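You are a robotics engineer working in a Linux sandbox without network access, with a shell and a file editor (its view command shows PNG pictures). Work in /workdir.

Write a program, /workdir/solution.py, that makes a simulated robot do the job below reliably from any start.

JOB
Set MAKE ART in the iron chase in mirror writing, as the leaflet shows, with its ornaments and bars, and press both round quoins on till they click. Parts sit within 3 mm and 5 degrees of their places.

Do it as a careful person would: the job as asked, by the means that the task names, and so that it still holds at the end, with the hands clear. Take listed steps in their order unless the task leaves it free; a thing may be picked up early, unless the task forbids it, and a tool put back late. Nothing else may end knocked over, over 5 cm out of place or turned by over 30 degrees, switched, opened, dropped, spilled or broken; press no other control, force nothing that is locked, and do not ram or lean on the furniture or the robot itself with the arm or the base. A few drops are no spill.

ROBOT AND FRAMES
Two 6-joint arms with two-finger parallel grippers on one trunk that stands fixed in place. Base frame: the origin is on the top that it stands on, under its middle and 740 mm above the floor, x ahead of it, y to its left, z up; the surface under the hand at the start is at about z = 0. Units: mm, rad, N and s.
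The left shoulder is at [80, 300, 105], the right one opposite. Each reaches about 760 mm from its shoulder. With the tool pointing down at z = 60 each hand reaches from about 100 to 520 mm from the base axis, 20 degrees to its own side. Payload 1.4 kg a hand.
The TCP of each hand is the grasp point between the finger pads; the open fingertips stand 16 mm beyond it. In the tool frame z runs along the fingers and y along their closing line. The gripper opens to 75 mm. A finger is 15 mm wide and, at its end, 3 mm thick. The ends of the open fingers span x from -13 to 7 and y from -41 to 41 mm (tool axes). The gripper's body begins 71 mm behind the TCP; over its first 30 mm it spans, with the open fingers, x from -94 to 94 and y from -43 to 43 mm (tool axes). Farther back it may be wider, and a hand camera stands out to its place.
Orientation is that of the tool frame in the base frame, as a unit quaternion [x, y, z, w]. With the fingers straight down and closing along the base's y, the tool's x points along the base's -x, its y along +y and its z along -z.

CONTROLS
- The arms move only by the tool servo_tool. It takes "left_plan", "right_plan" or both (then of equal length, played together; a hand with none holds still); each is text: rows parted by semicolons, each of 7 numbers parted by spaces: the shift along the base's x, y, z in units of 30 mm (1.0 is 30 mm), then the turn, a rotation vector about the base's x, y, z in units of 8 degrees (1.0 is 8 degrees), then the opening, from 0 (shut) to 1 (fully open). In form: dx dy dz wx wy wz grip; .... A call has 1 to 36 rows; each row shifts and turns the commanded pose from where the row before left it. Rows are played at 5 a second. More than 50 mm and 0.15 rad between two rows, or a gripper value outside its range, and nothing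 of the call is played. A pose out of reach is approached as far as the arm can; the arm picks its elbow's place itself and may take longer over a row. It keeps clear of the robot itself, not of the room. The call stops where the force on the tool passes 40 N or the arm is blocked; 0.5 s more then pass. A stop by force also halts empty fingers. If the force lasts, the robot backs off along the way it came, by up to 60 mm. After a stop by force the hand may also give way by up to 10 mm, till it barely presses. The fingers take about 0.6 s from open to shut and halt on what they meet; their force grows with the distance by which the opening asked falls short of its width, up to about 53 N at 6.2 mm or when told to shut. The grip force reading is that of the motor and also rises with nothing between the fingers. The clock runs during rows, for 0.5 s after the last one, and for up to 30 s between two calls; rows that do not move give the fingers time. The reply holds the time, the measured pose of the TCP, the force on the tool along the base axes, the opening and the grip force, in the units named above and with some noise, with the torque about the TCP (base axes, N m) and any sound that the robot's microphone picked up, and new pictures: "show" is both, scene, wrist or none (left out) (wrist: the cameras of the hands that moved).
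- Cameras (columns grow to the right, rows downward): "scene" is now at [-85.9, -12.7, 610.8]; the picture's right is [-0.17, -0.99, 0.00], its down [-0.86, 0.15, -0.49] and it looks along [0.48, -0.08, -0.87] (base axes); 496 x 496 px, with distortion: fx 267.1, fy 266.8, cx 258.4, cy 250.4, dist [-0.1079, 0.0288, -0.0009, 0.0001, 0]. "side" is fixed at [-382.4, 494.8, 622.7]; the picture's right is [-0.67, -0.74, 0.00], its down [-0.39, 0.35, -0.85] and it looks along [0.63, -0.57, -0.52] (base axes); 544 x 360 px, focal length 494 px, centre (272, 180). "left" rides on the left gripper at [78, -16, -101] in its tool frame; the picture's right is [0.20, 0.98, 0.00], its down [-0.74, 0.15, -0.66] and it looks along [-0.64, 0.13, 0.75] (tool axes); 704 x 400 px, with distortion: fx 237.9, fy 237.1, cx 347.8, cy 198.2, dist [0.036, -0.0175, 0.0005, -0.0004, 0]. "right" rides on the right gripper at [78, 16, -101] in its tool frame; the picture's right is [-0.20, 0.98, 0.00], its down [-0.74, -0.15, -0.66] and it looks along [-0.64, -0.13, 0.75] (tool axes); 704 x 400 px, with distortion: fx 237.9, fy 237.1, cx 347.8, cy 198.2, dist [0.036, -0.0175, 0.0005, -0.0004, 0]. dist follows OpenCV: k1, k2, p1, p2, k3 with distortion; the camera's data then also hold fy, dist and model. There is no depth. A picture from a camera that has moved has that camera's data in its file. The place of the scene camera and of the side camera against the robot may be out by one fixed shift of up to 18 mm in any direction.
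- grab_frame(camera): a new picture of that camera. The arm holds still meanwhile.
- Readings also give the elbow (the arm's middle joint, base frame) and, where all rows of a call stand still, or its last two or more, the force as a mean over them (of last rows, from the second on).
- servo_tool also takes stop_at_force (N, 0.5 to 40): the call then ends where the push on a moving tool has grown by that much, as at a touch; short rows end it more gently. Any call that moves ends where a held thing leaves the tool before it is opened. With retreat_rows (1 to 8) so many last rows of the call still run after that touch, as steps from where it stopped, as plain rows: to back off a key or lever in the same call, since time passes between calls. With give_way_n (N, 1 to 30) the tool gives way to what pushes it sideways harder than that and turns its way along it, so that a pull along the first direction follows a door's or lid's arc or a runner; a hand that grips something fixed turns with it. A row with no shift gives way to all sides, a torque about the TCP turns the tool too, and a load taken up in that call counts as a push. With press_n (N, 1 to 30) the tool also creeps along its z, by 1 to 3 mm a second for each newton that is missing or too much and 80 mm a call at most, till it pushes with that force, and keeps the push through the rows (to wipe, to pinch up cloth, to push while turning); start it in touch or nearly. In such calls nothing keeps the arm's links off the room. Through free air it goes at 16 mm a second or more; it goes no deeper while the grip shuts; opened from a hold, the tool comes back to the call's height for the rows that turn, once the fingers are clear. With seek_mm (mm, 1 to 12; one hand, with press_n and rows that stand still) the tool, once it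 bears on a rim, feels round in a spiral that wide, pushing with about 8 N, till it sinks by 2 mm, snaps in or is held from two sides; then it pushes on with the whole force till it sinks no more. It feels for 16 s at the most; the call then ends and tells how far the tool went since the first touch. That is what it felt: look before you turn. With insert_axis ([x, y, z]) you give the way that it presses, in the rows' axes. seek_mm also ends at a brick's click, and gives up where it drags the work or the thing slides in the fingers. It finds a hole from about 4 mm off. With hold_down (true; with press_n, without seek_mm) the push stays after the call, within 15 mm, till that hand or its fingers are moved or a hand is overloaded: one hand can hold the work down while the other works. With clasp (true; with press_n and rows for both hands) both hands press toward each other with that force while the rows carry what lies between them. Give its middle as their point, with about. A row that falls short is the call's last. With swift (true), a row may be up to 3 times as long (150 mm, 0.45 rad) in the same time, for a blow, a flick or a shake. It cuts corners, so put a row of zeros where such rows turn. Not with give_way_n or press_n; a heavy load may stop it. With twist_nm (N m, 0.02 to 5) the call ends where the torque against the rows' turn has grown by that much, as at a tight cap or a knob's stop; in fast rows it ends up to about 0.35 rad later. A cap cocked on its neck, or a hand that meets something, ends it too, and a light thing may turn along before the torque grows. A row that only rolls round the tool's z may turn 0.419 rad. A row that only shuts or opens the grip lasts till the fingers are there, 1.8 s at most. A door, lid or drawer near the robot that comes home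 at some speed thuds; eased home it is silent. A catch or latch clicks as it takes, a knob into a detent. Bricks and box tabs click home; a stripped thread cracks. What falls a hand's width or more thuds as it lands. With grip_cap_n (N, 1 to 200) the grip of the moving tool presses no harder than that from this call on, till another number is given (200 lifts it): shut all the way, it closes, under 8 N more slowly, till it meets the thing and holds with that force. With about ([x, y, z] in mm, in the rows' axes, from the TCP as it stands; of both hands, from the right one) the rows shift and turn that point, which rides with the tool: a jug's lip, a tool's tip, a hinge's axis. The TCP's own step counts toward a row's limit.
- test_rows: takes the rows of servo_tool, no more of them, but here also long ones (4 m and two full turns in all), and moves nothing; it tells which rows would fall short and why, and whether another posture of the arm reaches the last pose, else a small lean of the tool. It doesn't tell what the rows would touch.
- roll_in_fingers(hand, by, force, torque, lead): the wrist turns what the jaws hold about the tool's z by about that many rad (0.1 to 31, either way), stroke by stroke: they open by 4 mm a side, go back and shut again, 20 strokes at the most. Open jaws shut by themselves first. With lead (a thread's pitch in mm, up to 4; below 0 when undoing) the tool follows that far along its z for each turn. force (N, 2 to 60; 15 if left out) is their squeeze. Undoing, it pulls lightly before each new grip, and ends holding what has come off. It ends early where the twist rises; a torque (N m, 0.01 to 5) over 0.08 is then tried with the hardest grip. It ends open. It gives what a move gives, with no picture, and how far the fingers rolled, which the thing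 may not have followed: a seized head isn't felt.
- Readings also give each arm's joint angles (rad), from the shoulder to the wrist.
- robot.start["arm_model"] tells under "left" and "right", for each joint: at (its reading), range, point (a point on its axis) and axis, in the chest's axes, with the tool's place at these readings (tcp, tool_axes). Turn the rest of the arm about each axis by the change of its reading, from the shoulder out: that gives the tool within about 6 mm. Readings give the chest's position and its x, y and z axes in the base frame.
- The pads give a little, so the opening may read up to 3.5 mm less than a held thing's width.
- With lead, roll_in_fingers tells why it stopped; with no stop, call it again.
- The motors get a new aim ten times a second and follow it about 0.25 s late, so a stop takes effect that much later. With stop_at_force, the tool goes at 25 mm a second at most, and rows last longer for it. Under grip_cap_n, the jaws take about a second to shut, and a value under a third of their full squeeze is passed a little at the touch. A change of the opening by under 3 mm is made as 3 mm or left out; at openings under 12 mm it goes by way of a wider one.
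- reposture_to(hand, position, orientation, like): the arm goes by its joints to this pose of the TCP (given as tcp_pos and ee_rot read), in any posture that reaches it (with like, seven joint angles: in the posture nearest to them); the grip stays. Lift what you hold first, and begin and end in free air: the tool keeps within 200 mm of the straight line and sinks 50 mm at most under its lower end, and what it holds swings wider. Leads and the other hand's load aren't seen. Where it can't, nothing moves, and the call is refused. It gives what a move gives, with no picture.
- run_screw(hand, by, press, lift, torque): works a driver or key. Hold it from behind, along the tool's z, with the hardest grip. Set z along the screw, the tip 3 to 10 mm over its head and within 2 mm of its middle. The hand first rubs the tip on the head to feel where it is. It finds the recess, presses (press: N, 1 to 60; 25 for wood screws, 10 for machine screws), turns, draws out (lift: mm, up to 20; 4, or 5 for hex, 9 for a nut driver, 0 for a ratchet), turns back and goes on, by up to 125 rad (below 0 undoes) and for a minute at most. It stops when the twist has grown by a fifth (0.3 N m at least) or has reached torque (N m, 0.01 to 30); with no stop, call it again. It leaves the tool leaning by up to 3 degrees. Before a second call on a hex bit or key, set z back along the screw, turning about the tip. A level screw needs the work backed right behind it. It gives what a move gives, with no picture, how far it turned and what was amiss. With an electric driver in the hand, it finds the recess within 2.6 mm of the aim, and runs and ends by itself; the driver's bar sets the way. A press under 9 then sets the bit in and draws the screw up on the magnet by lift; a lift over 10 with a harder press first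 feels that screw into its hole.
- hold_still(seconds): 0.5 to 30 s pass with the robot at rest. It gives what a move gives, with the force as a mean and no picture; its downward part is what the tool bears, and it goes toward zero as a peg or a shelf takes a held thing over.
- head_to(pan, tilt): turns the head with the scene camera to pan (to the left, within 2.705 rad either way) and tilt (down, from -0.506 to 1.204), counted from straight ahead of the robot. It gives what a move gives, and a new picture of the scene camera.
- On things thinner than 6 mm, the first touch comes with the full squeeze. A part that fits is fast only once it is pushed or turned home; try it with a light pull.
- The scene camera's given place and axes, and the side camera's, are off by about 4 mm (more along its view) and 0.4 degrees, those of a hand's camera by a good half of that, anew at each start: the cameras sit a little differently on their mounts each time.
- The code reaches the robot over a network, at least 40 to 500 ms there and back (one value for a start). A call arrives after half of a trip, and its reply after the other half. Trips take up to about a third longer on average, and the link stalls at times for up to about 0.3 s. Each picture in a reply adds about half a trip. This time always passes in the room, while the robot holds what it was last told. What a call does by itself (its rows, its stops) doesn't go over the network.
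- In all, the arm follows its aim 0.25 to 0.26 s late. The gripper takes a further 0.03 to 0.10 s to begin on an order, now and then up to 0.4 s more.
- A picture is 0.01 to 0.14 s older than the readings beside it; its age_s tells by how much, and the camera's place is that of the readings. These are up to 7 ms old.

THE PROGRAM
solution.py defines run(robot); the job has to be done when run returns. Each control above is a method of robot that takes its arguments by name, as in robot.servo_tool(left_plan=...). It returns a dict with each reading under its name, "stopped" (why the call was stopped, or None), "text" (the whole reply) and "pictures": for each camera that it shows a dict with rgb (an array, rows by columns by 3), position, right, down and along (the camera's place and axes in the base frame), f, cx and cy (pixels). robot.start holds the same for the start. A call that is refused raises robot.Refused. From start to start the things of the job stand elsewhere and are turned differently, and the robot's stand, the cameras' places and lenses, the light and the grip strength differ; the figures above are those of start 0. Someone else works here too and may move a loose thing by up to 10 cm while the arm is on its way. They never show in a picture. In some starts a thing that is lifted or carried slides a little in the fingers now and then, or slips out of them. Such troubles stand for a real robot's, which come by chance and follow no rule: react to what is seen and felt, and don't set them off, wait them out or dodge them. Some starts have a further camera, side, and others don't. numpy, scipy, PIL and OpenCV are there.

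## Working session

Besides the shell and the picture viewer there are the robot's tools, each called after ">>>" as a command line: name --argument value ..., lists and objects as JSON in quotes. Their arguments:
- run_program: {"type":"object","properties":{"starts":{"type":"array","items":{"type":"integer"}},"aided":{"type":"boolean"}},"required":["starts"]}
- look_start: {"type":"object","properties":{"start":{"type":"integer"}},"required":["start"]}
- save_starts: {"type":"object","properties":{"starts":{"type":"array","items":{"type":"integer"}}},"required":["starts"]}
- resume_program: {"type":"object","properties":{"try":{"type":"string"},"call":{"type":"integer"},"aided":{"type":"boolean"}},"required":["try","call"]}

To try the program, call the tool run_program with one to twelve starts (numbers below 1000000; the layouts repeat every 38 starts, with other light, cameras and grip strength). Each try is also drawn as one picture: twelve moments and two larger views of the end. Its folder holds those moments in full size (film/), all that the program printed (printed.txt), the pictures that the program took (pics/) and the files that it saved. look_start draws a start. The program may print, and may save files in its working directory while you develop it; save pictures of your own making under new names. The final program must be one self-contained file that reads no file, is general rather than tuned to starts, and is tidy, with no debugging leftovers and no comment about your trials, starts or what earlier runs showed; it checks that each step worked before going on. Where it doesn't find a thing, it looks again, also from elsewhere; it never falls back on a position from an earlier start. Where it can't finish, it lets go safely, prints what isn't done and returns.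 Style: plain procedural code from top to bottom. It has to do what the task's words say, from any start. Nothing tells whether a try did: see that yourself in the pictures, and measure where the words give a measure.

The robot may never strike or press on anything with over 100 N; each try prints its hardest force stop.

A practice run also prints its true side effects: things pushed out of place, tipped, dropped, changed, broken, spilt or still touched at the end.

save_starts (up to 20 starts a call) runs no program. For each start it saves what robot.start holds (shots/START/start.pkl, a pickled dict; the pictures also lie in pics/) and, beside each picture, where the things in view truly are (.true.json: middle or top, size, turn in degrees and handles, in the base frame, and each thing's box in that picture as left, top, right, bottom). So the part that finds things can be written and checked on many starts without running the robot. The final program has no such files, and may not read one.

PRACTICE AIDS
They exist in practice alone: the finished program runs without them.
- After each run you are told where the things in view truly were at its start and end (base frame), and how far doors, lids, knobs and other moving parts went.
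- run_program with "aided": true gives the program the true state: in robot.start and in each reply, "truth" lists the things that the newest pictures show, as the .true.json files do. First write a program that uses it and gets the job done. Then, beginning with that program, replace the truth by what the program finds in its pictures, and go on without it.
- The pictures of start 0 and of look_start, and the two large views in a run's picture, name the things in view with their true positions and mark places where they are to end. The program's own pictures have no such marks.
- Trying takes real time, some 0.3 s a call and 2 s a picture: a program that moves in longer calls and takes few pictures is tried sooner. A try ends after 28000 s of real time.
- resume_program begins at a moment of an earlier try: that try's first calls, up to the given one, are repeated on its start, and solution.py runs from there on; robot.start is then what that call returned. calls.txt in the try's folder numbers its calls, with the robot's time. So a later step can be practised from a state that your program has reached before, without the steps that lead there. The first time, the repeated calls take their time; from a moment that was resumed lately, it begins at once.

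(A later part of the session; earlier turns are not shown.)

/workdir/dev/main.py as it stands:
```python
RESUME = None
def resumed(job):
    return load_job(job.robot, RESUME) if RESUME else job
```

```bash
cd /workdir; ls; wc -l src/*.py; cat t.sh; cat build.sh; cat src/10_head.py src/85_work.py
```

```text
__pycache__
allt.pkl
build.sh
dev
fing.pkl
leaflets.pkl
parts.pkl
parts2.pkl
pics
rect.py
runs
shots
solution.py
src
start0
stats.py
t.sh
v
views.pkl
views2.pkl
   77 src/10_head.py
  124 src/20_geom.py
  205 src/30_edges.py
   97 src/40_room.py
  267 src/50_move.py
  153 src/60_look.py
  276 src/70_find.py
  174 src/80_plan.py
  163 src/85_work.py
   61 src/87_quoin.py
  102 src/90_run.py
 1699 total
#!/bin/bash
# short trace of the newest (or given) run
d=${1:-$(ls -d /workdir/runs/* | tail -1)}; [ -d "$d" ] || d=/workdir/runs/$1
grep -v '  send\|fit \|look #\|travel\| settle' $d/trace.txt | cut -c1-${2:-170}
#!/bin/bash
# usage: build.sh dev/main.py  (dev build)  |  build.sh final
cd /workdir
if [ "$1" = final ]; then cat src/*.py | grep -v '#D$' > solution.py; else cat src/*.py dev/hooks.py "$@" > solution.py; fi
python3 -m py_compile solution.py
"""Sets the printing form MAKE ART in the iron chase and locks it with the two quoins.

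Units are mm, rad and N. Poses are 4 x 4 matrices. The frame of the chase and of each part has its
origin in the middle of its underside, x along the lines of type and y up the letters.
"""
import re
from types import SimpleNamespace as Record

import cv2
import numpy as np
from scipy.ndimage import gaussian_filter1d, maximum_filter1d
from scipy.spatial.transform import Rotation

# ---------------------------------------------------------------- the form, as the leaflet shows it

OUTER, INNER, WALL_TOP, FLOOR = (102.5, 83.8), (88.5, 69.8), 15., 5.
PINS, PIN_TOP = ((-75.5, 14.2), (20.5, -56.8)), 15.
BLOCK_TOP, GLYPH_TOP, QUOIN_FOOT = 21., 23.2, 11.1
SIZE = {'M': (40, 42, BLOCK_TOP), 'A': (34, 42, BLOCK_TOP), 'K': (33, 42, BLOCK_TOP), 'E': (28, 42, BLOCK_TOP),
        'R': (32, 42, BLOCK_TOP), 'T': (30, 42, BLOCK_TOP), 'diamond': (20, 42, BLOCK_TOP),
        'tree': (20, 42, BLOCK_TOP), 'long bar': (136, 14, 14), 'side bar': (110, 14, 14), 'quoin': (26, 26, 19)}
HALF_TURN_ALIKE = ('diamond', 'long bar', 'side bar')
GLYPHS = {
    'M': [[(-18, 18.6), (-18, -18.4), (-11.1, -18.4), (-10.7, 6.7), (-3.4, -12.8), (3.4, -12.8), (10.7, 6.7),
           (11.1, -18.4), (18, -18.4), (18, 18.6), (7.3, 18.6), (0, -2.5), (-7.3, 18.6)]],
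    'A': [[(-3.8, 18.5), (-14.9, -18.3), (-7.3, -18.3), (-5.1, -11), (5.1, -11), (7.3, -18.3), (14.9, -18.3),
           (3.8, 18.5)], [(0, 5.4), (3, -4.4), (-3, -4.4)]],
    'K': [[(14.3, 18.4), (7.3, 18.4), (7.2, .8), (-5.4, 18.4), (-13.6, 18.4), (-3.5, 3.7), (-14.2, -18.3),
           (-6, -18.3), (1.8, -2.9), (7.3, -4.2), (7.3, -18.3), (14.3, -18.3)]],
    'E': [[(11.9, 18.3), (-11.9, 18.3), (-11.9, 11.5), (4.9, 11.5), (4.9, 3.2), (-8.2, 3.2), (-8.2, -3.2),
           (4.9, -3.2), (4.9, -11.5), (-11.9, -11.5), (-11.9, -18.3), (11.9, -18.3)]],
    'R': [[(13.8, 18.5), (-1.7, 18.5), (-7.9, 16.9), (-12, 12.8), (-13.7, 7.6), (-12.1, 1.9), (-6.3, -3.3),
           (-14, -18.5), (-5.8, -18.5), (1.7, -3.7), (6.7, -3.8), (6.7, -18.5), (13.8, -18.5)],
          [(-6.2, 10), (-2.2, 12), (6.7, 11.9), (6.7, 2.8), (-3.3, 2.9), (-6.3, 5.8)]],
    'T': [[(-12.9, 18.4), (-12.9, 11.2), (-3.6, 11.2), (-3.6, -18.5), (3.6, -18.5), (3.6, 11.2), (12.9, 11.2),
           (12.9, 18.4)]],
    'diamond': [[(0, 15), (-8, 0), (0, -15), (8, 0)]],
    'tree': [[(0, 18.8), (-5.6, 2), (-2.6, 1.4), (-7.8, -11.4), (-2, -11.7), (-1.9, -19), (1.9, -19), (2, -11.7),
              (7.8, -11.4), (2.6, 1.4), (5.6, 2)]]}
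# Kind, x, y and turn of each place in the chase, in the leaflet's order.
PLACES = (('M', 68.5, 48.8, 0), ('A', 31.5, 48.8, 0), ('K', -2, 48.8, 0), ('E', -32.5, 48.8, 0),
          ('long bar', 20.5, 20.8, 0),
          ('diamond', 78.5, -7.2, 0), ('A', 51.5, -7.2, 0), ('R', 18.5, -7.2, 0), ('T', -12.5, -7.2, 0),
          ('tree', -37.5, -7.2, 0),
          ('long bar', 20.5, -35.2, 0), ('side bar', -54.5, 14.8, np.pi / 2),
          ('quoin', *PINS[0], 0), ('quoin', *PINS[1], 0))

# ---------------------------------------------------------------- the robot

HANDS = ('left', 'right')
BASE = {'left': np.array([60., 300., 105.]), 'right': np.array([60., -300., 105.])}
JOINT_AT = np.array([[0, 0, 0], [20, 0, 0], [20, 0, 264], [265, 0, 324], [265, 0, 250], [265, 0, 250]], float)
JOINT_AXIS = np.array([[0, 0, 1], [0, 1, 0], [0, 1, 0], [0, 1, 0], [1, 0, 0], [0, 0, 1]], float)
JOINT_LOW = np.array([-2.55, -1.50, -1.17, -3.05, -1.48, -2.05])
JOINT_HIGH = np.array([2.55, 2.0, 1.45, -0.04, 1.48, 2.05])
# How far a joint's command has to lead it, backward and forward, and how much more for each mm of reach.
FRICTION = np.array([[-.0045, -.002, -.009, -.008, -.006, -.0065], [.0045, .006, .008, .005, .006, .0065]])
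PER_REACH = np.array([[0, -3.6e-5, 0, 0, 0, 0], [0, 1.1e-5, 1.4e-5, 0, 0, 0]])
BACKLASH = np.array([.003, .0015, 0, 0, 0, 0])         # how far a link trails its motor
STIFFNESS = np.array([80, 80, 80, 10, 10, 10]) * 1e3   # N mm for each rad that a joint is held off its command
SHOULDER, WRIST = [1], [3, 4, 5]
TIP = np.array([0., 0., 18.])
DOWN = np.diag([-1., 1., -1.])
# Outline of a finger as its camera sees it: tool x, distance from its gripping face, tool z.
FINGER = np.array([[-47.2, 2.1, -33], [-10.7, -.1, 8], [-1.8, .2, 16], [5.2, 1.4, 16], [6.3, 2.5, 16],
                   [6.5, 7.5, -12.5], [6.7, 21.4, -46]])
MOUNT = {'left': ((-.599, -.4884, 1.3038), (78, -16, -101)), 'right': ((-.5152, -.6325, 1.6896), (78, 16, -101))}


class GiveUp(Exception):
    """The job can't be carried on."""


class Setback(Exception):
    """A step didn't work; it can be tried anew after a fresh look."""


# ---------------------------------------------------------------- picking, placing and pushing

def seat_of(number):
    return flat(*PLACES[number][1:], FLOOR)


def go(job, arm, goal):
    rise(job, arm)
    if not travel(job, arm, goal):
        raise Setback('the %s hand did not get through' % arm.hand)


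def let_go(job, arm, opening):
    """Opens the fingers, which also ends a push, and lifts the hand off."""
    part, arm.load = arm.load, None
    part.held = False
    set_opening(job, arm, opening)
    rise(job, arm, 38)


def pick(job, part, plan):
    """Grips a part, lifts it and measures how it sits between the fingers."""
    arm, grip = use(job, plan.arm.hand), plan.grip
    part.failed.append((arm.hand, plan.number))
    rise(job, arm)
    set_opening(job, arm, plan.opening)
    go(job, arm, raised(part.pose @ grip.pose, HOVER))
    for within in (4., 2., 2.):
        before = part.pose
        view = look(job, arm)
        if not see_loose(job, view, part, within):
            lose(job, part, before)
        if part.kind == 'quoin':
            part.pose = part.pose @ flat(0, 0, yaw_of(inv(part.pose) @ before))
        goal = part.pose @ grip.pose
        if miss(job, arm, goal)[0] < 8:
            break
        settle(job, arm, raised(goal, HOVER), 3., 5.)
    note_parts(job, view, part)
    if room_on_way_down(goal, balls_of(arm), obstacles(job, arm, goal[:3, 3], part)) < -1:
        raise Setback('something lies beside the %s' % part.kind)
    if not (settle(job, arm, above(arm, goal, 20), 1.5, 4.) and settle(job, arm, goal, 1.5)):
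        job.lost_at = part.pose[:3, 3]
        raise Setback('the fingers met something beside the %s' % part.kind)
    off = twist_between(goal, tool_pose(job, arm)) * (1, 0, 1, 0, 1, 0)
    part.in_hand, part.width = inv(nudged(grip.pose, off)), grip.width
    set_opening(job, arm, 0)
    if abs(arm.opening + 1.5 - grip.width) > 3.5:
        set_opening(job, arm, plan.opening)
        lose(job, part, part.pose)
    arm.load, part.held, part.failed = part, True, part.failed[:-1]
    rise(job, arm)
    see_held(job, look(job, arm), part)


def lay_down(job, arm, spot):
    """Lays what the hand holds on the table."""
    part = arm.load
    go(job, arm, raised(spot @ inv(part.in_hand), HOVER))
    view = look(job, arm)
    see_held(job, view, part)
    note_parts(job, view)
    goal = spot @ inv(part.in_hand)
    if clearance([goal], balls_of(arm), obstacles(job, arm)) < 1:
        raise Setback('something lies where the %s was to go' % part.kind)
    settle(job, arm, above(arm, goal, 12), 3., 4.)
    creep(job, arm, raised(goal, -4))
    part.pose, part.relayed = levelled(tool_pose(job, arm) @ part.in_hand), True
    let_go(job, arm, part.width + 16)


def aim_at(job, arm, seat):
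    """Looks at the chase and at what the hand holds. Gives the tool's pose with the part at that seat."""
    view = look(job, arm)
    if not see_chase(job, view):
        chase_may_have_moved(job, 6.)
        if not see_chase(job, view):
            job.chase_lost = True
            raise Setback('lost sight of the chase')
    see_held(job, view, arm.load)
    return job.chase @ seat @ inv(arm.load.in_hand)


def set_in(job, arm, seat):
    """Lowers a block or bar into the chase short of its seat, and slides it there as far as the fingers allow."""
    part = arm.load
    drop, _ = drop_for(job, arm, part, part.in_hand, part.width, seat)
    go(job, arm, raised(job.chase @ drop @ inv(part.in_hand), HOVER))
    for _ in range(3):
        settle(job, arm, above(arm, aim_at(job, arm, drop), 27), 3., 4.)
        goal = aim_at(job, arm, drop)
        if settle(job, arm, above(arm, goal, 27), 1., 5.) and settle(job, arm, above(arm, goal, 3), 2.):
            break
        rise(job, arm)
    else:
        raise Setback('the %s does not go down into the chase' % part.kind)
    short = (seat - drop)[:3, 3]
    balls, boxes = hand_balls(arm.hand, part.width + 3), obstacles(job, arm, goal[:3, 3])
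    for way in np.array([(1, 1, 0), (1, 0, 0), (0, 1, 0), (0, 0, 0)]):
        end = job.chase @ shift(*(way * (short + 2))) @ drop @ inv(part.in_hand)
        if clearance([end], balls, boxes) > .8:
            break
    for over, height in ((4, 3), (2, -1)) if way.any() else ((0, -1),):
        glide(job, arm, job.chase @ shift(*(way * (short + over) + (0, 0, height))) @ drop @ inv(part.in_hand), 4)
    part.seat = shift(*(way * short)) @ drop
    let_go(job, arm, part.width + 4)


def measure(job, part):
    """Measures a part in the chase. One that doesn't lie flat there counts as loose again."""
    arm = job.arms[job.hand]
    set_opening(job, arm, 75)
    for attempt, within in enumerate((2.5, 4., 6.)):
        point = pose_of(job, part)[:3, 3]
        view = look_at(job, arm, point, height=70, turn=attempt - 1.5) if attempt or arm.parked else look(job, arm)
        if view is not None and see_chase(job, view) and see_seated(job, view, part, within):
            return
    lose(job, part, pose_of(job, part))


def push(job, part, axis, gap):
    """Pushes a part with the shut fingers along the chase's x (0) or y (1) till it bears."""
    arm, pose = plan_push(job, part, axis, gap)
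    if arm is None:
        raise Setback('no room to push the %s' % part.kind)
    way = np.eye(3)[axis]
    rise(job, use(job, arm.hand))
    arm.asked = 0.
    go(job, arm, raised(job.chase @ shift(*(way * -5)) @ pose, 26))
    see_chase(job, look(job, arm))
    start = job.chase @ shift(*(way * -5)) @ pose
    if settle(job, arm, above(arm, start, 17), 1.2, 4.) and settle(job, arm, start, 2.):
        glide(job, arm, job.chase @ shift(*(way * (gap + 2))) @ pose, 4)
        bear(job, arm, TIP, 2.5 * job.chase[:3, axis])
        glide(job, arm, job.chase @ shift(*(way * (gap - 6))) @ pose)
        part.seat, part.pushes = shift(*(way * gap)) @ part.seat, part.pushes + [axis]
    rise(job, arm, 38)
    chase_may_have_moved(job, 1.)


def offset_of(part):
    """How far a part is short of its place along the chase's x and y, and how far it is turned."""
    seat = seat_of(part.place)
    return seat[:2, 3] - part.seat[:2, 3], wrap(yaw_of(inv(seat) @ part.seat), 2 * np.pi / len(turns_of(part.kind)))


def tighten(job, part):
    """Pushes a part till it lies against its neighbours."""
    for attempt in range(7):
        measure(job, part)
        gaps, skew = offset_of(part)
        trace('say', job, 'gaps', part.kind, gaps, np.degrees(skew))  #D
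        play = gaps + abs(skew) * np.abs(part.seat[:2, :2]) [::-1] @ SIZE[part.kind][:2] / 4
        crosswise = int(part.kind == 'long bar')
        if part.kind not in GLYPHS and crosswise not in part.pushes and play.max() < 2:
            play[crosswise] = 3
        if play.max() < min(1.1 + .3 * attempt, 2.4) and abs(skew) < .06:
            part.seat, part.done = seat_of(part.place), True
            return
        push(job, part, int(play.argmax()), max(0., gaps[play.argmax()]))
    raise GiveUp('the %s does not go into its place' % part.kind)
```

```bash
cd /workdir; cat src/87_quoin.py src/90_run.py; cat dev/main.py dev/hooks.py dev/r.py
```

```text
# ---------------------------------------------------------------- locking the form

def line_up(job, arm, over):
    """Holds a quoin so that a turn of the shoulder alone takes it to a pose in the chase."""
    settle(job, arm, above(arm, aim_at(job, arm, over), 11), 3., 3.)
    for _ in range(4):
        goal = aim_at(job, arm, over)
        for turns in range(4):
            here = true_joints(job, arm)
            if turns == 3 or np.abs(fine_joints(arm.hand, here, goal) - here)[WRIST[:2]].max() < .003:
                break
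            creep(job, arm, goal, WRIST, ease_off=False)
        if turns == 0:
            break
    return goal


def set_quoin(job, arm, seat):
    """Lowers a quoin, now here and now there, till it goes onto its pin, and presses it on."""
    part, job.clicked, pin = arm.load, False, PIN_TOP - FLOOR
    to_bar = flat(0, 0, 0 if seat[0, 3] < -50 else np.pi / 2)
    go(job, arm, raised(job.chase @ seat @ inv(part.in_hand), HOVER))
    for aside in ((-.7, 0), (-1.5, 0), (-.5, 2), (-.5, -2), (1, 0), (-3, 0), (-2, 2.5), (-2, -2.5), (0, 0)):
        goal = line_up(job, arm, shift(*apply(to_bar, (*aside, pin))) @ seat)
        creep(job, arm, raised(goal, -pin - 1), SHOULDER)
        off = apply(inv(aim_at(job, arm, seat) @ part.in_hand) @ tool_pose(job, arm), part.in_hand[:3, 3])
        trace('say', job, 'quoin', aside, off)  #D
        if off[2] < pin - 2.5 and np.linalg.norm(off[:2]) < 4:
            for force in (26, 33):
                if not job.clicked:
                    bear(job, arm, part.in_hand[:3, 3], (0, 0, -force))
            let_go(job, arm, part.width + 10)
            part.seat, part.done = seat, job.clicked
            return
        creep(job, arm, raised(goal, 11), SHOULDER)
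    raise Setback('the quoin does not go onto its pin')


def press_quoin(job, part):
    """Presses with the shut fingers on top of a quoin that hasn't clicked yet."""
    job.clicked, top = False, apply(job.chase @ part.seat, (0, 0, SIZE['quoin'][2]))
    ways = [(lean ** 2 + .1 * (arm.hand != job.hand) + strain(job, arm, [pose])[0], arm, pose)
            for arm in job.arms.values() for lean in (0, .2, .4, -.2) for yaw in np.arange(12) * np.pi / 6
            for pose in [tool(top, yaw, lean) @ shift(-2, 0, -16)]]
    _, arm, pose = min(ways, key=lambda way: way[0])
    over = inv(job.chase) @ pose
    rise(job, use(job, arm.hand))
    arm.asked = 0.
    go(job, arm, raised(pose, 20))
    see_chase(job, look(job, arm))
    settle(job, arm, above(arm, job.chase @ over, 12), 1.5)
    creep(job, arm, job.chase @ raised(over, -3))
    for force in (33, 45):
        if not job.clicked:
            bear(job, arm, (2, 0, 16), (0, 0, -force))
    rise(job, arm)
    part.done = job.clicked
    if not part.done:
        raise GiveUp('a quoin does not click')


# ---------------------------------------------------------------- the job

def get_bearings(job):
    """Folds the arms in, finds the leaflet and the chase, and learns the arms' errors."""
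    if job.furniture: return  #D
    for arm in job.arms.values():
        find_mount(job, arm)
        glide(job, arm, folded(arm, arm.q[0]), 20)
    views = survey(job, lambda job, views: find_chase(job, views) and find_leaflet(job, views))
    sights = [(view, job.chase) for view in views]
    for hand in sorted(HANDS, key=lambda hand: -np.linalg.norm(BASE[hand] - job.chase[:3, 3])):
        sights += calibrate(job, hand)
    signs = [pin_signs(view, chase) for view, chase in sights]
    trace('say', job, 'pins', np.array(signs), 'belief', job.belief[:12] * 1e3, job.belief[12:])  #D
    if sum(signs) < 0:
        job.belief[CHASE] += (0, 0, np.pi)
        job.chase = job.chase @ flat(0, 0, np.pi)
    for view in views:
        view.pose = camera_pose(view, job.belief)
    find_leaflet(job, views)


def fetch(job, number):
    """Takes a part to the place with that number, or on the table to where a second grip can."""
    kind = PLACES[number][0]
    if not loose_parts(job, kind):
        search_table(job)
    plans = [(part, plan_for(job, part, seat_of(number))) for part in loose_parts(job, kind)]
    if not any(plan for _, plan in plans):
        raise GiveUp('no %s is within reach' % kind)
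    part, plan = min(((part, plan) for part, plan in plans if plan), key=lambda pair: pair[1].cost)
    trace('say', job, 'PLAN', kind, plan.arm.hand, plan.grip.cost, plan.grip.width, plan.opening, plan.cost, None if plan.spot is None else plan.spot[:2, 3])  #D
    pick(job, part, plan)
    if plan.spot is not None:
        lay_down(job, plan.arm, plan.spot)
    else:
        (set_quoin if kind == 'quoin' else set_in)(job, plan.arm, plan.seat)
        part.place = number


def recover(job):
    """Frees the hand and looks where the trouble was."""
    arm = job.arms[job.hand]
    rise(job, arm)
    if job.chase_lost:
        find_chase_again(job)
    if arm.load is not None:
        lay_down(job, arm, levelled(arm.load.pose))
    set_opening(job, arm, 75)
    if job.lost_at is not None:
        view, job.lost_at = look_at(job, arm, job.lost_at), None
        if view is not None:
            note_parts(job, view)


def open_places(job):
    return [number for number in range(len(PLACES)) if not any(part.place == number and part.done for part in job.parts)]


def set_form(job):
    """Fills the places in the leaflet's order."""
    setbacks, shaken = 0, False
    while open_places(job):
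        number = open_places(job)[0]
        trace('state', job, number, PLACES[number][0])  #D
        part = next((part for part in job.parts if part.place == number), None)
        try:
            if shaken:
                shaken = False
                recover(job)
            elif part is None:
                fetch(job, number)
            elif part.kind == 'quoin':
                press_quoin(job, part)
            else:
                tighten(job, part)
        except Setback as trouble:
            print('Trying again:', trouble)
            trace('say', job, 'SETBACK', trouble)  #D
            setbacks, shaken = setbacks + 1, True
            if setbacks > 20:
                raise GiveUp(trouble)


def new_job(robot):
    return Record(robot=robot, arms={hand: new_arm(hand, robot.start) for hand in HANDS}, hand='left',
                  belief=np.zeros(21), doubt=np.diag(FIRST_DOUBT ** 2), chase=np.eye(4), parts=[], furniture=[],
                  tins=[], bare=np.zeros(GROUND.shape[:2], bool), lost_at=None, chase_lost=False, clicked=False)


def run(robot):
    robot = Spy(robot)  #D
    job = new_job(robot)
    job = resumed(job)  #D
    try:
        get_bearings(job)
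        set_form(job)
    except GiveUp as trouble:
        print('Not done:', trouble)
    trace('state', job, 'end')  #D
    for arm in job.arms.values():
        park(job, arm)
RESUME = None
def resumed(job):
    return load_job(job.robot, RESUME) if RESUME else job

import pickle, time
np.set_printoptions(suppress=True, linewidth=220, precision=2)
DEV = Record(data=[], log=open('trace.txt', 'w'), calls=0, pics=0, views=[], last=None, truth=None, t0=time.time(), t=0)
def say(*a):
    print('[%d %.0fs]' % (DEV.calls, DEV.t), *[round(x, 2) if isinstance(x, float) else x for x in a], file=DEV.log); DEV.log.flush()
class Spy:
    def __init__(self, robot): self.r = robot; self.start = robot.start; self.Refused = robot.Refused
    def __getattr__(self, name):
        def call(**k):
            reply = getattr(self.r, name)(**k); DEV.calls += 1; DEV.t = reply.get('t', DEV.t); DEV.last = reply
            DEV.pics += len(reply.get('pictures') or {})
            if reply.get('truth'): DEV.truth = reply['truth']
            extra = [l for l in reply['text'].split('\n') if not l.startswith(('t:', 'taken', 'stops so far', 'left_', 'right_', 'chest', 'head pan', 'left joints allow', 'right joints allow'))]
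            if extra: say('TEXT', name, extra)
            return reply
        return call
def trace(what, job, *a):
    if what == 'send':
        arm, r = a; h = arm.hand
        DEV.data.append((h, arm.q, arm.aim, r.get(h + '_mean force'), r[h + '_wrist_force'], r[h + '_ft_torque'], DEV.calls))
        say('  send', h, tool_pose(job, arm)[:3, 3], 'lag', (1e3 * (arm.aim - arm.q)).round(0), 'F', r.get(h + '_mean force'), 'open', r[h + '_opening'], r[h + '_grip_force'])
    elif what == 'settle': say(' settle', *a[1:])
    elif what == 'travel': say(' travel', a[0].hand, a[1], a[2], len(a[3]))
    elif what == 'look':
        a[1].call = DEV.pics; say(' look #%d' % DEV.pics, a[0].hand if a[0] else 'scene')
    elif what == 'fit':
        view, kind, fit, doubt = a
        say(' fit', kind, 'share', fit.share, fit.count, 'd', fit.twist * [1, 1, 1, 1e3, 1e3, 1e3], 'sd', np.sqrt(np.diag(fit.doubt)) * [1, 1, 1, 1e3, 1e3, 1e3], 'at', fit.pose[:3, 3], np.degrees(yaw_of(fit.pose)))
        DEV.views.append(dict(call=view.call, kind=kind, K=view.K, dist=view.dist, cam=view.pose, pose=fit.pose, share=fit.share, hand=view.arm.hand if view.arm else 'scene'))
    elif what == 'state':
        pickle.dump({k: v for k, v in vars(job).items() if k != 'robot'}, open('state_%04d.pkl' % DEV.calls, 'wb')); say('STATE', *a)
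        pickle.dump(DEV.views, open('views.pkl', 'wb')); open('npics.txt', 'w').write(str(DEV.pics)); pickle.dump(DEV.data, open('data.pkl', 'wb'))
    else: say(*a)
NAMES = {'letter %s block' % k.lower(): k for k in 'MAKERT'}
NAMES.update({'diamond ornament block': 'diamond', 'tree ornament block': 'tree', 'long spacing bar': 'long bar', 'side bar': 'side bar', 'round quoin': 'quoin'})
def true_pose(t): return flat(t['centre'][0], t['centre'][1], np.radians(t['yaw']))
def load_job(robot, path, more=0):
    job = new_job(robot); vars(job).update(pickle.load(open(path, 'rb'))); DEV.calls = int(path[-8:-4]) + more
    return job
RESUME = '/workdir/runs/018_start29/state_0574.pkl'
```

```bash
cd /workdir; cat src/20_geom.py src/40_room.py src/50_move.py
```

```text
# ---------------------------------------------------------------- geometry

def rot(vector):
    return cv2.Rodrigues(np.asarray(vector, float))[0]


def turn_of(R):
    return Rotation.from_matrix(R).as_rotvec()


def frame(R=np.eye(3), p=(0, 0, 0)):
    T = np.eye(4)
    T[:3, :3], T[:3, 3] = R, p
    return T


def shift(x, y, z):
    return frame(p=(x, y, z))


def flat(x, y, yaw, z=0.):
    return frame(rot([0, 0, yaw]), (x, y, z))


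def inv(T):
    return frame(T[:3, :3].T, -T[:3, :3].T @ T[:3, 3])


def apply(T, points):
    return np.asarray(points, float) @ T[:3, :3].T + T[:3, 3]


def nudged(T, twist):
    return T @ frame(rot(twist[3:]), twist[:3])


def twist_between(A, B):
    D = inv(A) @ B
    return np.r_[D[:3, 3], turn_of(D[:3, :3])]


def yaw_of(T):
    return np.arctan2(T[1, 0] - T[0, 1], T[0, 0] + T[1, 1])


def levelled(T, z=0.):
    return flat(T[0, 3], T[1, 3], yaw_of(T), z)


def wrap(angle, period=2 * np.pi):
    return (angle + period / 2) % period - period / 2


def tool(p, yaw, lean=0., side=0.):
    """A tool pose with the fingers down; lean swings them away from the camera, side along their closing line."""
    return frame(rot([0, 0, yaw]) @ rot([0, -lean, 0]) @ rot([side, 0, 0]) @ DOWN, p)


def chain(hand, q):
    """The tool pose at joint angles q, with a point on each joint's axis and that axis."""
    G, points, axes = frame(p=BASE[hand]), [], []
    for at, axis, angle in zip(JOINT_AT, JOINT_AXIS, q):
        points.append(apply(G, at))
        axes.append(G[:3, :3] @ axis)
        R = rot(axis * angle)
        G = G @ frame(R, at - R @ at)
    return G @ frame(DOWN, (221, 0, 83.7)), np.array(points), np.array(axes)


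def fk(hand, q):
    return chain(hand, q)[0]


def ik(hand, T):
    """Joint angles for one tool pose or a stack of them."""
    wrist = T[..., :3, :3] @ np.array([-44, 0, -166.3]) + T[..., :3, 3] - BASE[hand]
    yaw = np.arctan2(wrist[..., 1], wrist[..., 0])
    R, c, s = T[..., :3, :3] @ DOWN, np.cos(yaw)[..., None], np.sin(yaw)[..., None]
    ahead, across = c * R[..., 0, :] + s * R[..., 1, :], c * R[..., 1, :] - s * R[..., 0, :]
    side = -np.arcsin(np.clip(across[..., 2], -1, 1))
    pitch = np.arctan2(ahead[..., 2], R[..., 2, 2])
    roll = np.arctan2(across[..., 0], across[..., 1])
    r = np.hypot(wrist[..., 0], wrist[..., 1]) - 20 + 74 * np.sin(pitch)
    z = wrist[..., 2] + 74 * np.cos(pitch)
    upper, fore = 264., np.hypot(245, 60)
    bend = np.arccos(np.clip((r * r + z * z - upper ** 2 - fore ** 2) / (2 * upper * fore), -1, 1))
    shoulder = np.arctan2(r, z) - np.arctan2(fore * np.sin(bend), upper + fore * np.cos(bend))
    elbow = bend - np.arctan2(245, 60)
    return np.stack([yaw, shoulder, elbow, pitch - shoulder - elbow, side, roll], -1)


def joint_room(q):
    return np.minimum(q - JOINT_LOW, JOINT_HIGH - q).min(-1)


def box(pose, low, high):
    return inv(pose), np.array(low, float), np.array(high, float)


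def part_box(kind, pose):
    x, y, z = SIZE[kind]
    return box(pose, (-x / 2, -y / 2, 0), (x / 2, y / 2, z))


def chase_boxes(pose):
    (ox, oy), (ix, iy) = OUTER, INNER
    return [box(pose, (-ox, iy, 0), (ox, oy, WALL_TOP)), box(pose, (-ox, -oy, 0), (ox, -iy, WALL_TOP)),
            box(pose, (ix, -oy, 0), (ox, oy, WALL_TOP)), box(pose, (-ox, -oy, 0), (-ix, oy, WALL_TOP)),
            box(pose, (-ox, -oy, 0), (ox, oy, FLOOR))]


def hidden(eye, points, boxes):
    """Which points have one of the boxes between them and the eye."""
    out = np.zeros(len(points), bool)
    for into, low, high in boxes:
        start = apply(into, eye)
        way = apply(into, points) - start
        way[np.abs(way) < 1e-9] = 1e-9
        a, b = (low + .15 - start) / way, (high - .15 - start) / way
        enter, leave = np.minimum(a, b).max(1), np.maximum(a, b).min(1)
        out |= (enter < leave) & (enter < .999) & (leave > 0)
    return out


# ---------------------------------------------------------------- room for the hand

def finger_points(opening):
    """Points all over both fingers, in the tool's frame."""
    points = []
    for height in (0, 2, 4, 7, 10, 13, 16, 19, 23, 28, 36, 46, 58, 70):
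        thick = np.interp(height, (0, 28.5, 62, 70), (3, 7.5, 21.4, 26))
        back = np.interp(height, (0, 8, 49, 75), (-2, -11, -47, -70))
        for x in np.linspace(back, 6.5, int(min((6.5 - back) / 4, 6)) + 2):
            points += [(x, side * (opening / 2 + depth), 16 - height) for side in (-1, 1) for depth in (0, thick)]
    return np.array(points)


def hand_balls(hand, opening):
    """The hand and wrist as rows of centre and radius, in the tool's frame."""
    fingers = finger_points(opening)
    body = [(x, y, -87, 20) for x in (-74, -52, -30, -8) for y in (-44, -22, 0, 22, 44)]
    body += [(-44, 0, z, 42) for z in (-130, -165, -200, -240)]
    body += [(*MOUNT[hand][1], 18), (50, MOUNT[hand][1][1], -110, 14), (20, MOUNT[hand][1][1], -115, 14)]
    return np.vstack([np.c_[fingers, np.zeros(len(fingers))], body])


def part_balls(kind, pose):
    """Points on a part's lower and upper rim, as balls without radius."""
    x, y, z = np.array(SIZE[kind]) * (.5, .5, 1)
    rims = [circle(0, 0, h, x, 16) if kind == 'quoin' else outline(corners(x, y, h), 4) for h in (0, z)]
    points = np.vstack([rim[:, :3] for rim in rims] + ([] if kind == 'quoin' else [corners(x, y, 0)]))
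    return np.c_[apply(pose, points), np.zeros(len(points))]


def distances(points, boxes):
    """How far each point is from the nearest box; inside one it is below zero."""
    least = np.full(points.shape[:-1], np.inf)
    for into, low, high in boxes:
        local = apply(into, points)
        beyond = np.maximum(low - local, local - high)
        least = np.minimum(least, np.linalg.norm(np.maximum(beyond, 0), axis=-1) + np.minimum(beyond.max(-1), 0))
    return least


def clearance(poses, balls, boxes):
    """The least distance between the boxes and the balls, carried to each of the poses."""
    return (distances(np.array([apply(T, balls[:, :3]) for T in poses]), boxes) - balls[:, 3]).min()


def lowest(pose, balls):
    return (apply(pose, balls[:, :3])[:, 2] - balls[:, 3]).min()


def robot_boxes():
    """The mast of the head and the feet of the arms."""
    boxes = [box(flat(0, 0, yaw), (-52, -52, 0), (52, 22, 60)) for yaw in np.arange(8) * np.pi / 4]
    boxes.append(box(frame(rot([0, -.28, 0]), (0, 0, 40)), (-32, -32, 0), (32, 32, 600)))
    for hand in HANDS:
        foot = shift(*BASE[hand][:2], 0)
        boxes += [box(foot, (-52, -52, 0), (52, 52, 150)), box(foot, (-42, -105, 0), (42, 105, 22))]
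    return boxes


def pose_of(job, part):
    return part.pose if part.seat is None else job.chase @ part.seat


def obstacles(job, arm=None, near=None, without=None):
    """Boxes for all that the arm's hand must not meet; with near, parts far from that point are left out."""
    boxes = job.furniture + robot_boxes() + chase_boxes(job.chase)[:4]
    boxes += [box(flat(*BASE[other.hand][:2], other.rest), (-170, -65, 125), (265, 65, 480))
              for other in job.arms.values() if arm is not None and other is not arm]
    boxes += [box(job.chase, (x - 3, y - 3, 0), (x + 3, y + 3, PIN_TOP)) for x, y in PINS]
    for part in job.parts:
        if part is without or part.held:
            continue
        pose = pose_of(job, part)
        if near is None or np.linalg.norm(pose[:2, 3] - near[:2]) < 220:
            into, low, high = part_box(part.kind, pose)
            boxes.append((into, low, high + (0, 0, 1.5 if part.kind in GLYPHS else 0)))
    return boxes


def foot_room(hand, poses):
    """About how much nearer to the foot of an arm the robot would let this hand come, at each of the poses."""
    balls = np.array([(-20, 22, -54, 108), (-20, -22, -54, 108), (*MOUNT[hand][1], 76), (-2, 0, 6, 75)])
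    points = np.einsum('pij,nj->pni', poses[:, :3, :3], balls[:, :3]) + poses[:, None, :3, 3]
    points -= np.where(points[..., 1:2] > 0, BASE['left'], BASE['right'])
    points[..., 2] = np.maximum(points[..., 2] - 19, 0)
    return (np.linalg.norm(points, axis=2) - balls[:, 3]).min(1)


def reachable(job, arm, poses, margin=.04):
    poses = np.array(poses)
    return (joint_room(ik(arm.hand, poses) - job.belief[arm.slots]) > margin) & (foot_room(arm.hand, poses) > -8)


def raised(pose, by):
    return shift(0, 0, by) @ pose


# ---------------------------------------------------------------- moving an arm

def read_joints(hand, reply):
    return ik(hand, frame(Rotation.from_quat(reply[hand + '_ee_rot']).as_matrix(), reply[hand + '_tcp_pos']))


def new_arm(hand, reply):
    """q is the joints' reading, aim their command, and play what the links lag behind the reading."""
    q, first = read_joints(hand, reply), 6 * HANDS.index(hand)
    return Record(hand=hand, slots=slice(first, first + 6), q=q, aim=q.copy(), play=np.zeros(6),
                  mount=frame(rot(MOUNT[hand][0]), MOUNT[hand][1]), opening=reply[hand + '_opening'],
                  asked=reply[hand + '_opening'], load=None, parked=False, rest=.6 * np.sign(BASE[hand][1]))


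def true_joints(job, arm):
    return arm.q + job.belief[arm.slots] + arm.play


def tool_pose(job, arm):
    return fk(arm.hand, true_joints(job, arm))


def lose(job, part, pose):
    """Forgets a part that isn't where it was thought to be, and notes where to look for it."""
    job.parts = [other for other in job.parts if other is not part]
    job.lost_at = pose[:3, 3] * (1, 1, 0)
    for arm in job.arms.values():
        if arm.load is part:
            arm.load = None
    raise Setback('lost sight of the %s' % part.kind)


def rows_for(hand, a, b):
    step = twist_between(fk(hand, a), fk(hand, b))
    return int(max(np.linalg.norm(step[:3]) / 38, np.linalg.norm(step[3:]) / .125)) + 1


def send(job, arm, commands, still=2, **options):
    """Plays one row for each of the joint commands, then rows that stand still, and takes the readings."""
    stops = [arm.aim] + [np.clip(q, JOINT_LOW, JOINT_HIGH) for q in commands]
    commands = [q for a, b in zip(stops, stops[1:]) for q in np.linspace(a, b, rows_for(arm.hand, a, b) + 1)[1:]]
    commands += [stops[-1]] * still
    while commands:
        batch, commands = commands[:36], commands[36:]
        poses = [fk(arm.hand, q) for q in [arm.aim] + batch]
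        rows = [np.r_[(b[:3, 3] - a[:3, 3]) / 30, np.degrees(turn_of(b[:3, :3] @ a[:3, :3].T)) / 8, arm.asked / 75]
                for a, b in zip(poses, poses[1:])]
        plan = '; '.join(' '.join('%.5f' % value for value in row) for row in rows)
        reply = job.robot.servo_tool(**{arm.hand + '_plan': plan}, **options)
        q = read_joints(arm.hand, reply)
        arm.play = np.clip(arm.play - q + arm.q, -BACKLASH, BACKLASH)
        arm.q, arm.aim, arm.opening, arm.parked = q, batch[-1], reply[arm.hand + '_opening'], False
        trace('send', job, arm, reply)  #D
        job.clicked |= re.search('heard:.*(snap|click)', reply['text']) is not None
        reply['stopped'] = reply['stopped'] or 'out of reach' in reply['text']
        if reply['stopped']:
            arm.aim = q
            break
    if arm.load is not None and arm.asked == 0:
        if reply['stopped'] and still > 1:
            send(job, arm, [], still=1)
        if arm.opening < arm.load.width - 7:
            lose(job, arm.load, tool_pose(job, arm))
    return reply


def friction(arm, q):
    return FRICTION + PER_REACH * np.linalg.norm(fk(arm.hand, q)[:2, 3] - BASE[arm.hand][:2])


def follow(job, arm, path, ease_off=True):
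    """Takes the arm through true joint angles, with commands that make up for friction and backlash.
    ease_off first takes back what the command lies beyond something that the hand has met."""
    here, play, lead, commands = true_joints(job, arm), arm.play, arm.aim - arm.q, []
    if ease_off:
        lead = np.clip(lead, *1.5 * friction(arm, here))
    for q in path:
        step, (back, forth) = q - here, friction(arm, q)
        moving = np.abs(step) > (.0008, .001, .0015, .0015, .002, .003)
        needed = np.where(step > 0, np.maximum(forth, lead - step / 2), np.minimum(back, lead - step / 2))
        lead, play = np.where(moving, needed, lead), np.where(moving, -np.sign(step) * BACKLASH, play)
        if not commands:
            commands.append(here - job.belief[arm.slots] - play + lead)
        here = np.where(moving, q, here)
        commands.append(here - job.belief[arm.slots] - play + lead)
    return send(job, arm, commands)


def runs_free(arm):
    """Notes that the hand touches nothing, so that the command can't lie much beyond the friction."""
    lead, band = arm.aim - arm.q, friction(arm, arm.q)
    arm.aim = arm.q + np.clip(.8 * lead + .2 * np.clip(lead, *band), *2.5 * band)


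def straight(hand, start, goal, step):
    """Joint angles along the straight line between two poses of the tool, so many mm apart."""
    way, turn = goal[:3, 3] - start[:3, 3], turn_of(goal[:3, :3] @ start[:3, :3].T)
    count = int(max(np.linalg.norm(way) / step, np.linalg.norm(turn) / .06)) + 1
    return list(ik(hand, np.array([frame(rot(turn * share) @ start[:3, :3], start[:3, 3] + way * share)
                                   for share in np.linspace(0, 1, count + 1)[1:]])))


def glide(job, arm, goal, step=8., ease_off=True):
    return follow(job, arm, straight(arm.hand, tool_pose(job, arm), goal, step), ease_off)


def fine_joints(hand, q, goal, slack=0.):
    """Joint angles that give the fingertips their place and turn in goal while base and elbow stay as in q, and
    the shoulder too if that leaves the height within slack. The hand tilts a little, but as friction holds those
    joints fast, the move ends more exactly than one of all joints."""
    for which in (WRIST, WRIST + SHOULDER):
        found = q.copy()
        for _ in range(4):
            pose, origins, axes = chain(hand, found)
            tip = apply(pose, TIP)
            off = np.r_[turn_of(goal[:3, :3] @ pose[:3, :3].T)[2], apply(goal, TIP) - tip]
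            slopes = np.c_[axes[:, 2], np.cross(axes, tip - origins)][which, :len(which)]
            found[which] += np.clip(np.linalg.solve(slopes.T, off[:len(which)]), -.2, .2)
        if abs(off[3]) < slack:
            break
    return found


def above(arm, goal, up):
    """The pose so far over the goal from which a fine move gets there without a tilt."""
    return fk(arm.hand, fine_joints(arm.hand, ik(arm.hand, goal), raised(goal, up)))


def creep(job, arm, goal, which=SHOULDER + WRIST, slack=0., ease_off=True):
    """Makes a fine move, or only the share that some joints have in it."""
    here = true_joints(job, arm)
    there = np.where(np.isin(range(6), which), fine_joints(arm.hand, here, goal, slack), here)
    rows = int(np.linalg.norm((fk(arm.hand, there) - fk(arm.hand, here))[:3, 3]) / 4) + 1
    return follow(job, arm, np.linspace(here, there, rows + 1)[1:], ease_off)


def miss(job, arm, goal):
    """How far the fingertips are from a pose, sideways and upward. A turn counts as it shows 50 mm away."""
    pose = tool_pose(job, arm)
    off, turn = apply(pose, TIP) - apply(goal, TIP), turn_of(pose[:3, :3] @ goal[:3, :3].T)
    return max(np.linalg.norm(off[:2]), 50 * abs(turn[2])), off[2]


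def settle(job, arm, goal, within, slack=2.5):
    """Moves the tool to a pose and corrects it by the readings. Tells whether it got there or met something."""
    for attempt in range(6):
        aside, over = miss(job, arm, goal)
        fine = fine_joints(arm.hand, true_joints(job, arm), goal, slack)
        near = np.linalg.norm(twist_between(goal, fk(arm.hand, fine))[3:]) < .03 + .008 * attempt
        trace('settle', job, arm, attempt, aside, over, near)  #D
        if near and aside < within + .3 * attempt and abs(over) < slack + .2 * attempt:
            return True
        if attempt == 5 or attempt > 0 and over > slack + (6.5 if attempt == 1 else 2.5):
            trace('say', job, 'BLOCKED' if attempt < 5 else 'UNSETTLED', aside, over)  #D
            return aside < within + 3 and abs(over) < slack + 2.5
        if near:
            reply = creep(job, arm, goal, slack=slack, ease_off=attempt == 0)
        else:
            reply = glide(job, arm, goal, ease_off=attempt == 0)
        if reply['stopped']:
            return False


def bear(job, arm, point, force):
    """Pushes with a point of the tool with a force, given along the base's axes, and eases off again."""
    pose, origins, axes = chain(arm.hand, true_joints(job, arm))
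    lead = np.cross(axes, apply(pose, point) - origins) @ force / STIFFNESS
    ramp = list(np.linspace(0, 1, int(np.linalg.norm(force) / 3) + 4)[1:])
    rest = arm.q + np.clip(arm.aim - arm.q, *friction(arm, arm.q))
    send(job, arm, [rest + share * lead for share in ramp + [1] * 4 + ramp[::-2]] + [arm.q])


def set_opening(job, arm, opening):
    arm.asked = float(np.clip(opening, 0, 75))
    return send(job, arm, [], still=4)


def balls_of(arm):
    balls = hand_balls(arm.hand, max(arm.opening, arm.asked))
    return balls if arm.load is None else np.vstack([balls, part_balls(arm.load.kind, arm.load.in_hand)])


def swing(hand, start, goal, balls):
    """Poses from start to goal, even in the joints and in the height of the hand's lowest point."""
    q0, q1 = ik(hand, start), ik(hand, goal)
    coarse = [fk(hand, q) for q in np.linspace(q0, q1, 7)]
    need = max(max(np.linalg.norm(d[:3]) / 30, np.linalg.norm(d[3:]) / .115)
               for d in map(twist_between, coarse, coarse[1:]))
    count = int(6 * need) + 1
    heights = np.linspace(lowest(start, balls), lowest(goal, balls), count + 1)
    poses = [fk(hand, q) for q in np.linspace(q0, q1, count + 1)]
    return [raised(T, height - lowest(T, balls)) for T, height in zip(poses, heights)][1:]


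def drawn_in(hand, pose, balls, radius, height):
    """The pose pulled toward the arm's foot, with the hand's lowest point at a height."""
    wrist = apply(pose, (-44, 0, -166.3)) - BASE[hand]
    inward = wrist[:2] * min(0, radius / np.linalg.norm(wrist[:2]) - 1)
    return shift(*inward, height - lowest(pose, balls)) @ pose


def travel(job, arm, goal):
    """Moves the hand over the things on the table and round the tall ones. Tells whether it got there."""
    start, balls = tool_pose(job, arm), balls_of(arm)
    berths = [(boxes, min(wanted, clearance([start, goal], balls, boxes) - 1))
              for boxes, wanted in ((obstacles(job, arm), 8), (job.furniture, 28), (job.tins, 8))]
    routes = [[]] + [[drawn_in(arm.hand, T, balls, radius, height) for T in ends]
                     for height in (45, 80, 130) for radius in (600, 380, 320, 260, 200)
                     for ends in ([start], [goal], [start, goal])]
    best, path = -np.inf, None
    for route in routes:
        stops = [start] + route + [goal]
        poses = [T for a, b in zip(stops, stops[1:]) for T in swing(arm.hand, a, b, balls)]
        if reachable(job, arm, poses, .01).all():
            spare = min((clearance(poses, balls, boxes) - berth) / max(berth, 8) for boxes, berth in berths)
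            if spare > best:
                best, path = spare, poses
            if spare >= 0:
                break
    trace('travel', job, arm, best, [round(berth) for _, berth in berths], route)  #D
    if best < -.7:
        return False
    joints = [true_joints(job, arm)] + list(ik(arm.hand, np.array(path)))
    eased = [np.mean(joints[:2], 0)] + joints[1:-1] + [np.mean(joints[-2:], 0), joints[-1]]
    arrived = not follow(job, arm, eased)['stopped'] and np.abs(miss(job, arm, goal)).max() < 15
    if arrived:
        runs_free(arm)
    return arrived


def rise(job, arm, height=40.):
    """Lifts the hand straight up till its lowest point is at that height, at first by a fine move."""
    for short in (2, 6):
        here, pose = true_joints(job, arm), tool_pose(job, arm)
        lift = height - lowest(pose, balls_of(arm))
        if lift > short:
            far = lift > 18 and reachable(job, arm, [raised(pose, lift)], .01)[0]
            first = fine_joints(arm.hand, here, raised(pose, 15 if far else lift))
            rest = straight(arm.hand, fk(arm.hand, first), raised(pose, lift), 10) if far else []
            follow(job, arm, list(np.linspace(here, first, 4)[1:]) + rest)


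def folded(arm, yaw):
    return tool(BASE[arm.hand] + rot([0, 0, yaw]) @ (185, 0, 35), yaw, .2)


def park(job, arm):
    """Folds an arm away to its own side."""
    if arm.parked:
        return
    rise(job, arm)
    side, balls = np.sign(BASE[arm.hand][1]), balls_of(arm)
    for yaw in side * np.array([.6, .9, .3, 1.2, 0]):
        goal = folded(arm, yaw)
        if clearance([goal], balls, obstacles(job)) > 20 and travel(job, arm, goal):
            arm.parked, arm.rest = True, yaw
            return
    raise GiveUp('the %s arm finds no way to its resting place' % arm.hand)


def use(job, hand):
    """The arm to work with, once the other one is out of the way."""
    park(job, job.arms[HANDS[1 - HANDS.index(hand)]])
    job.hand = hand
    return job.arms[hand]
```

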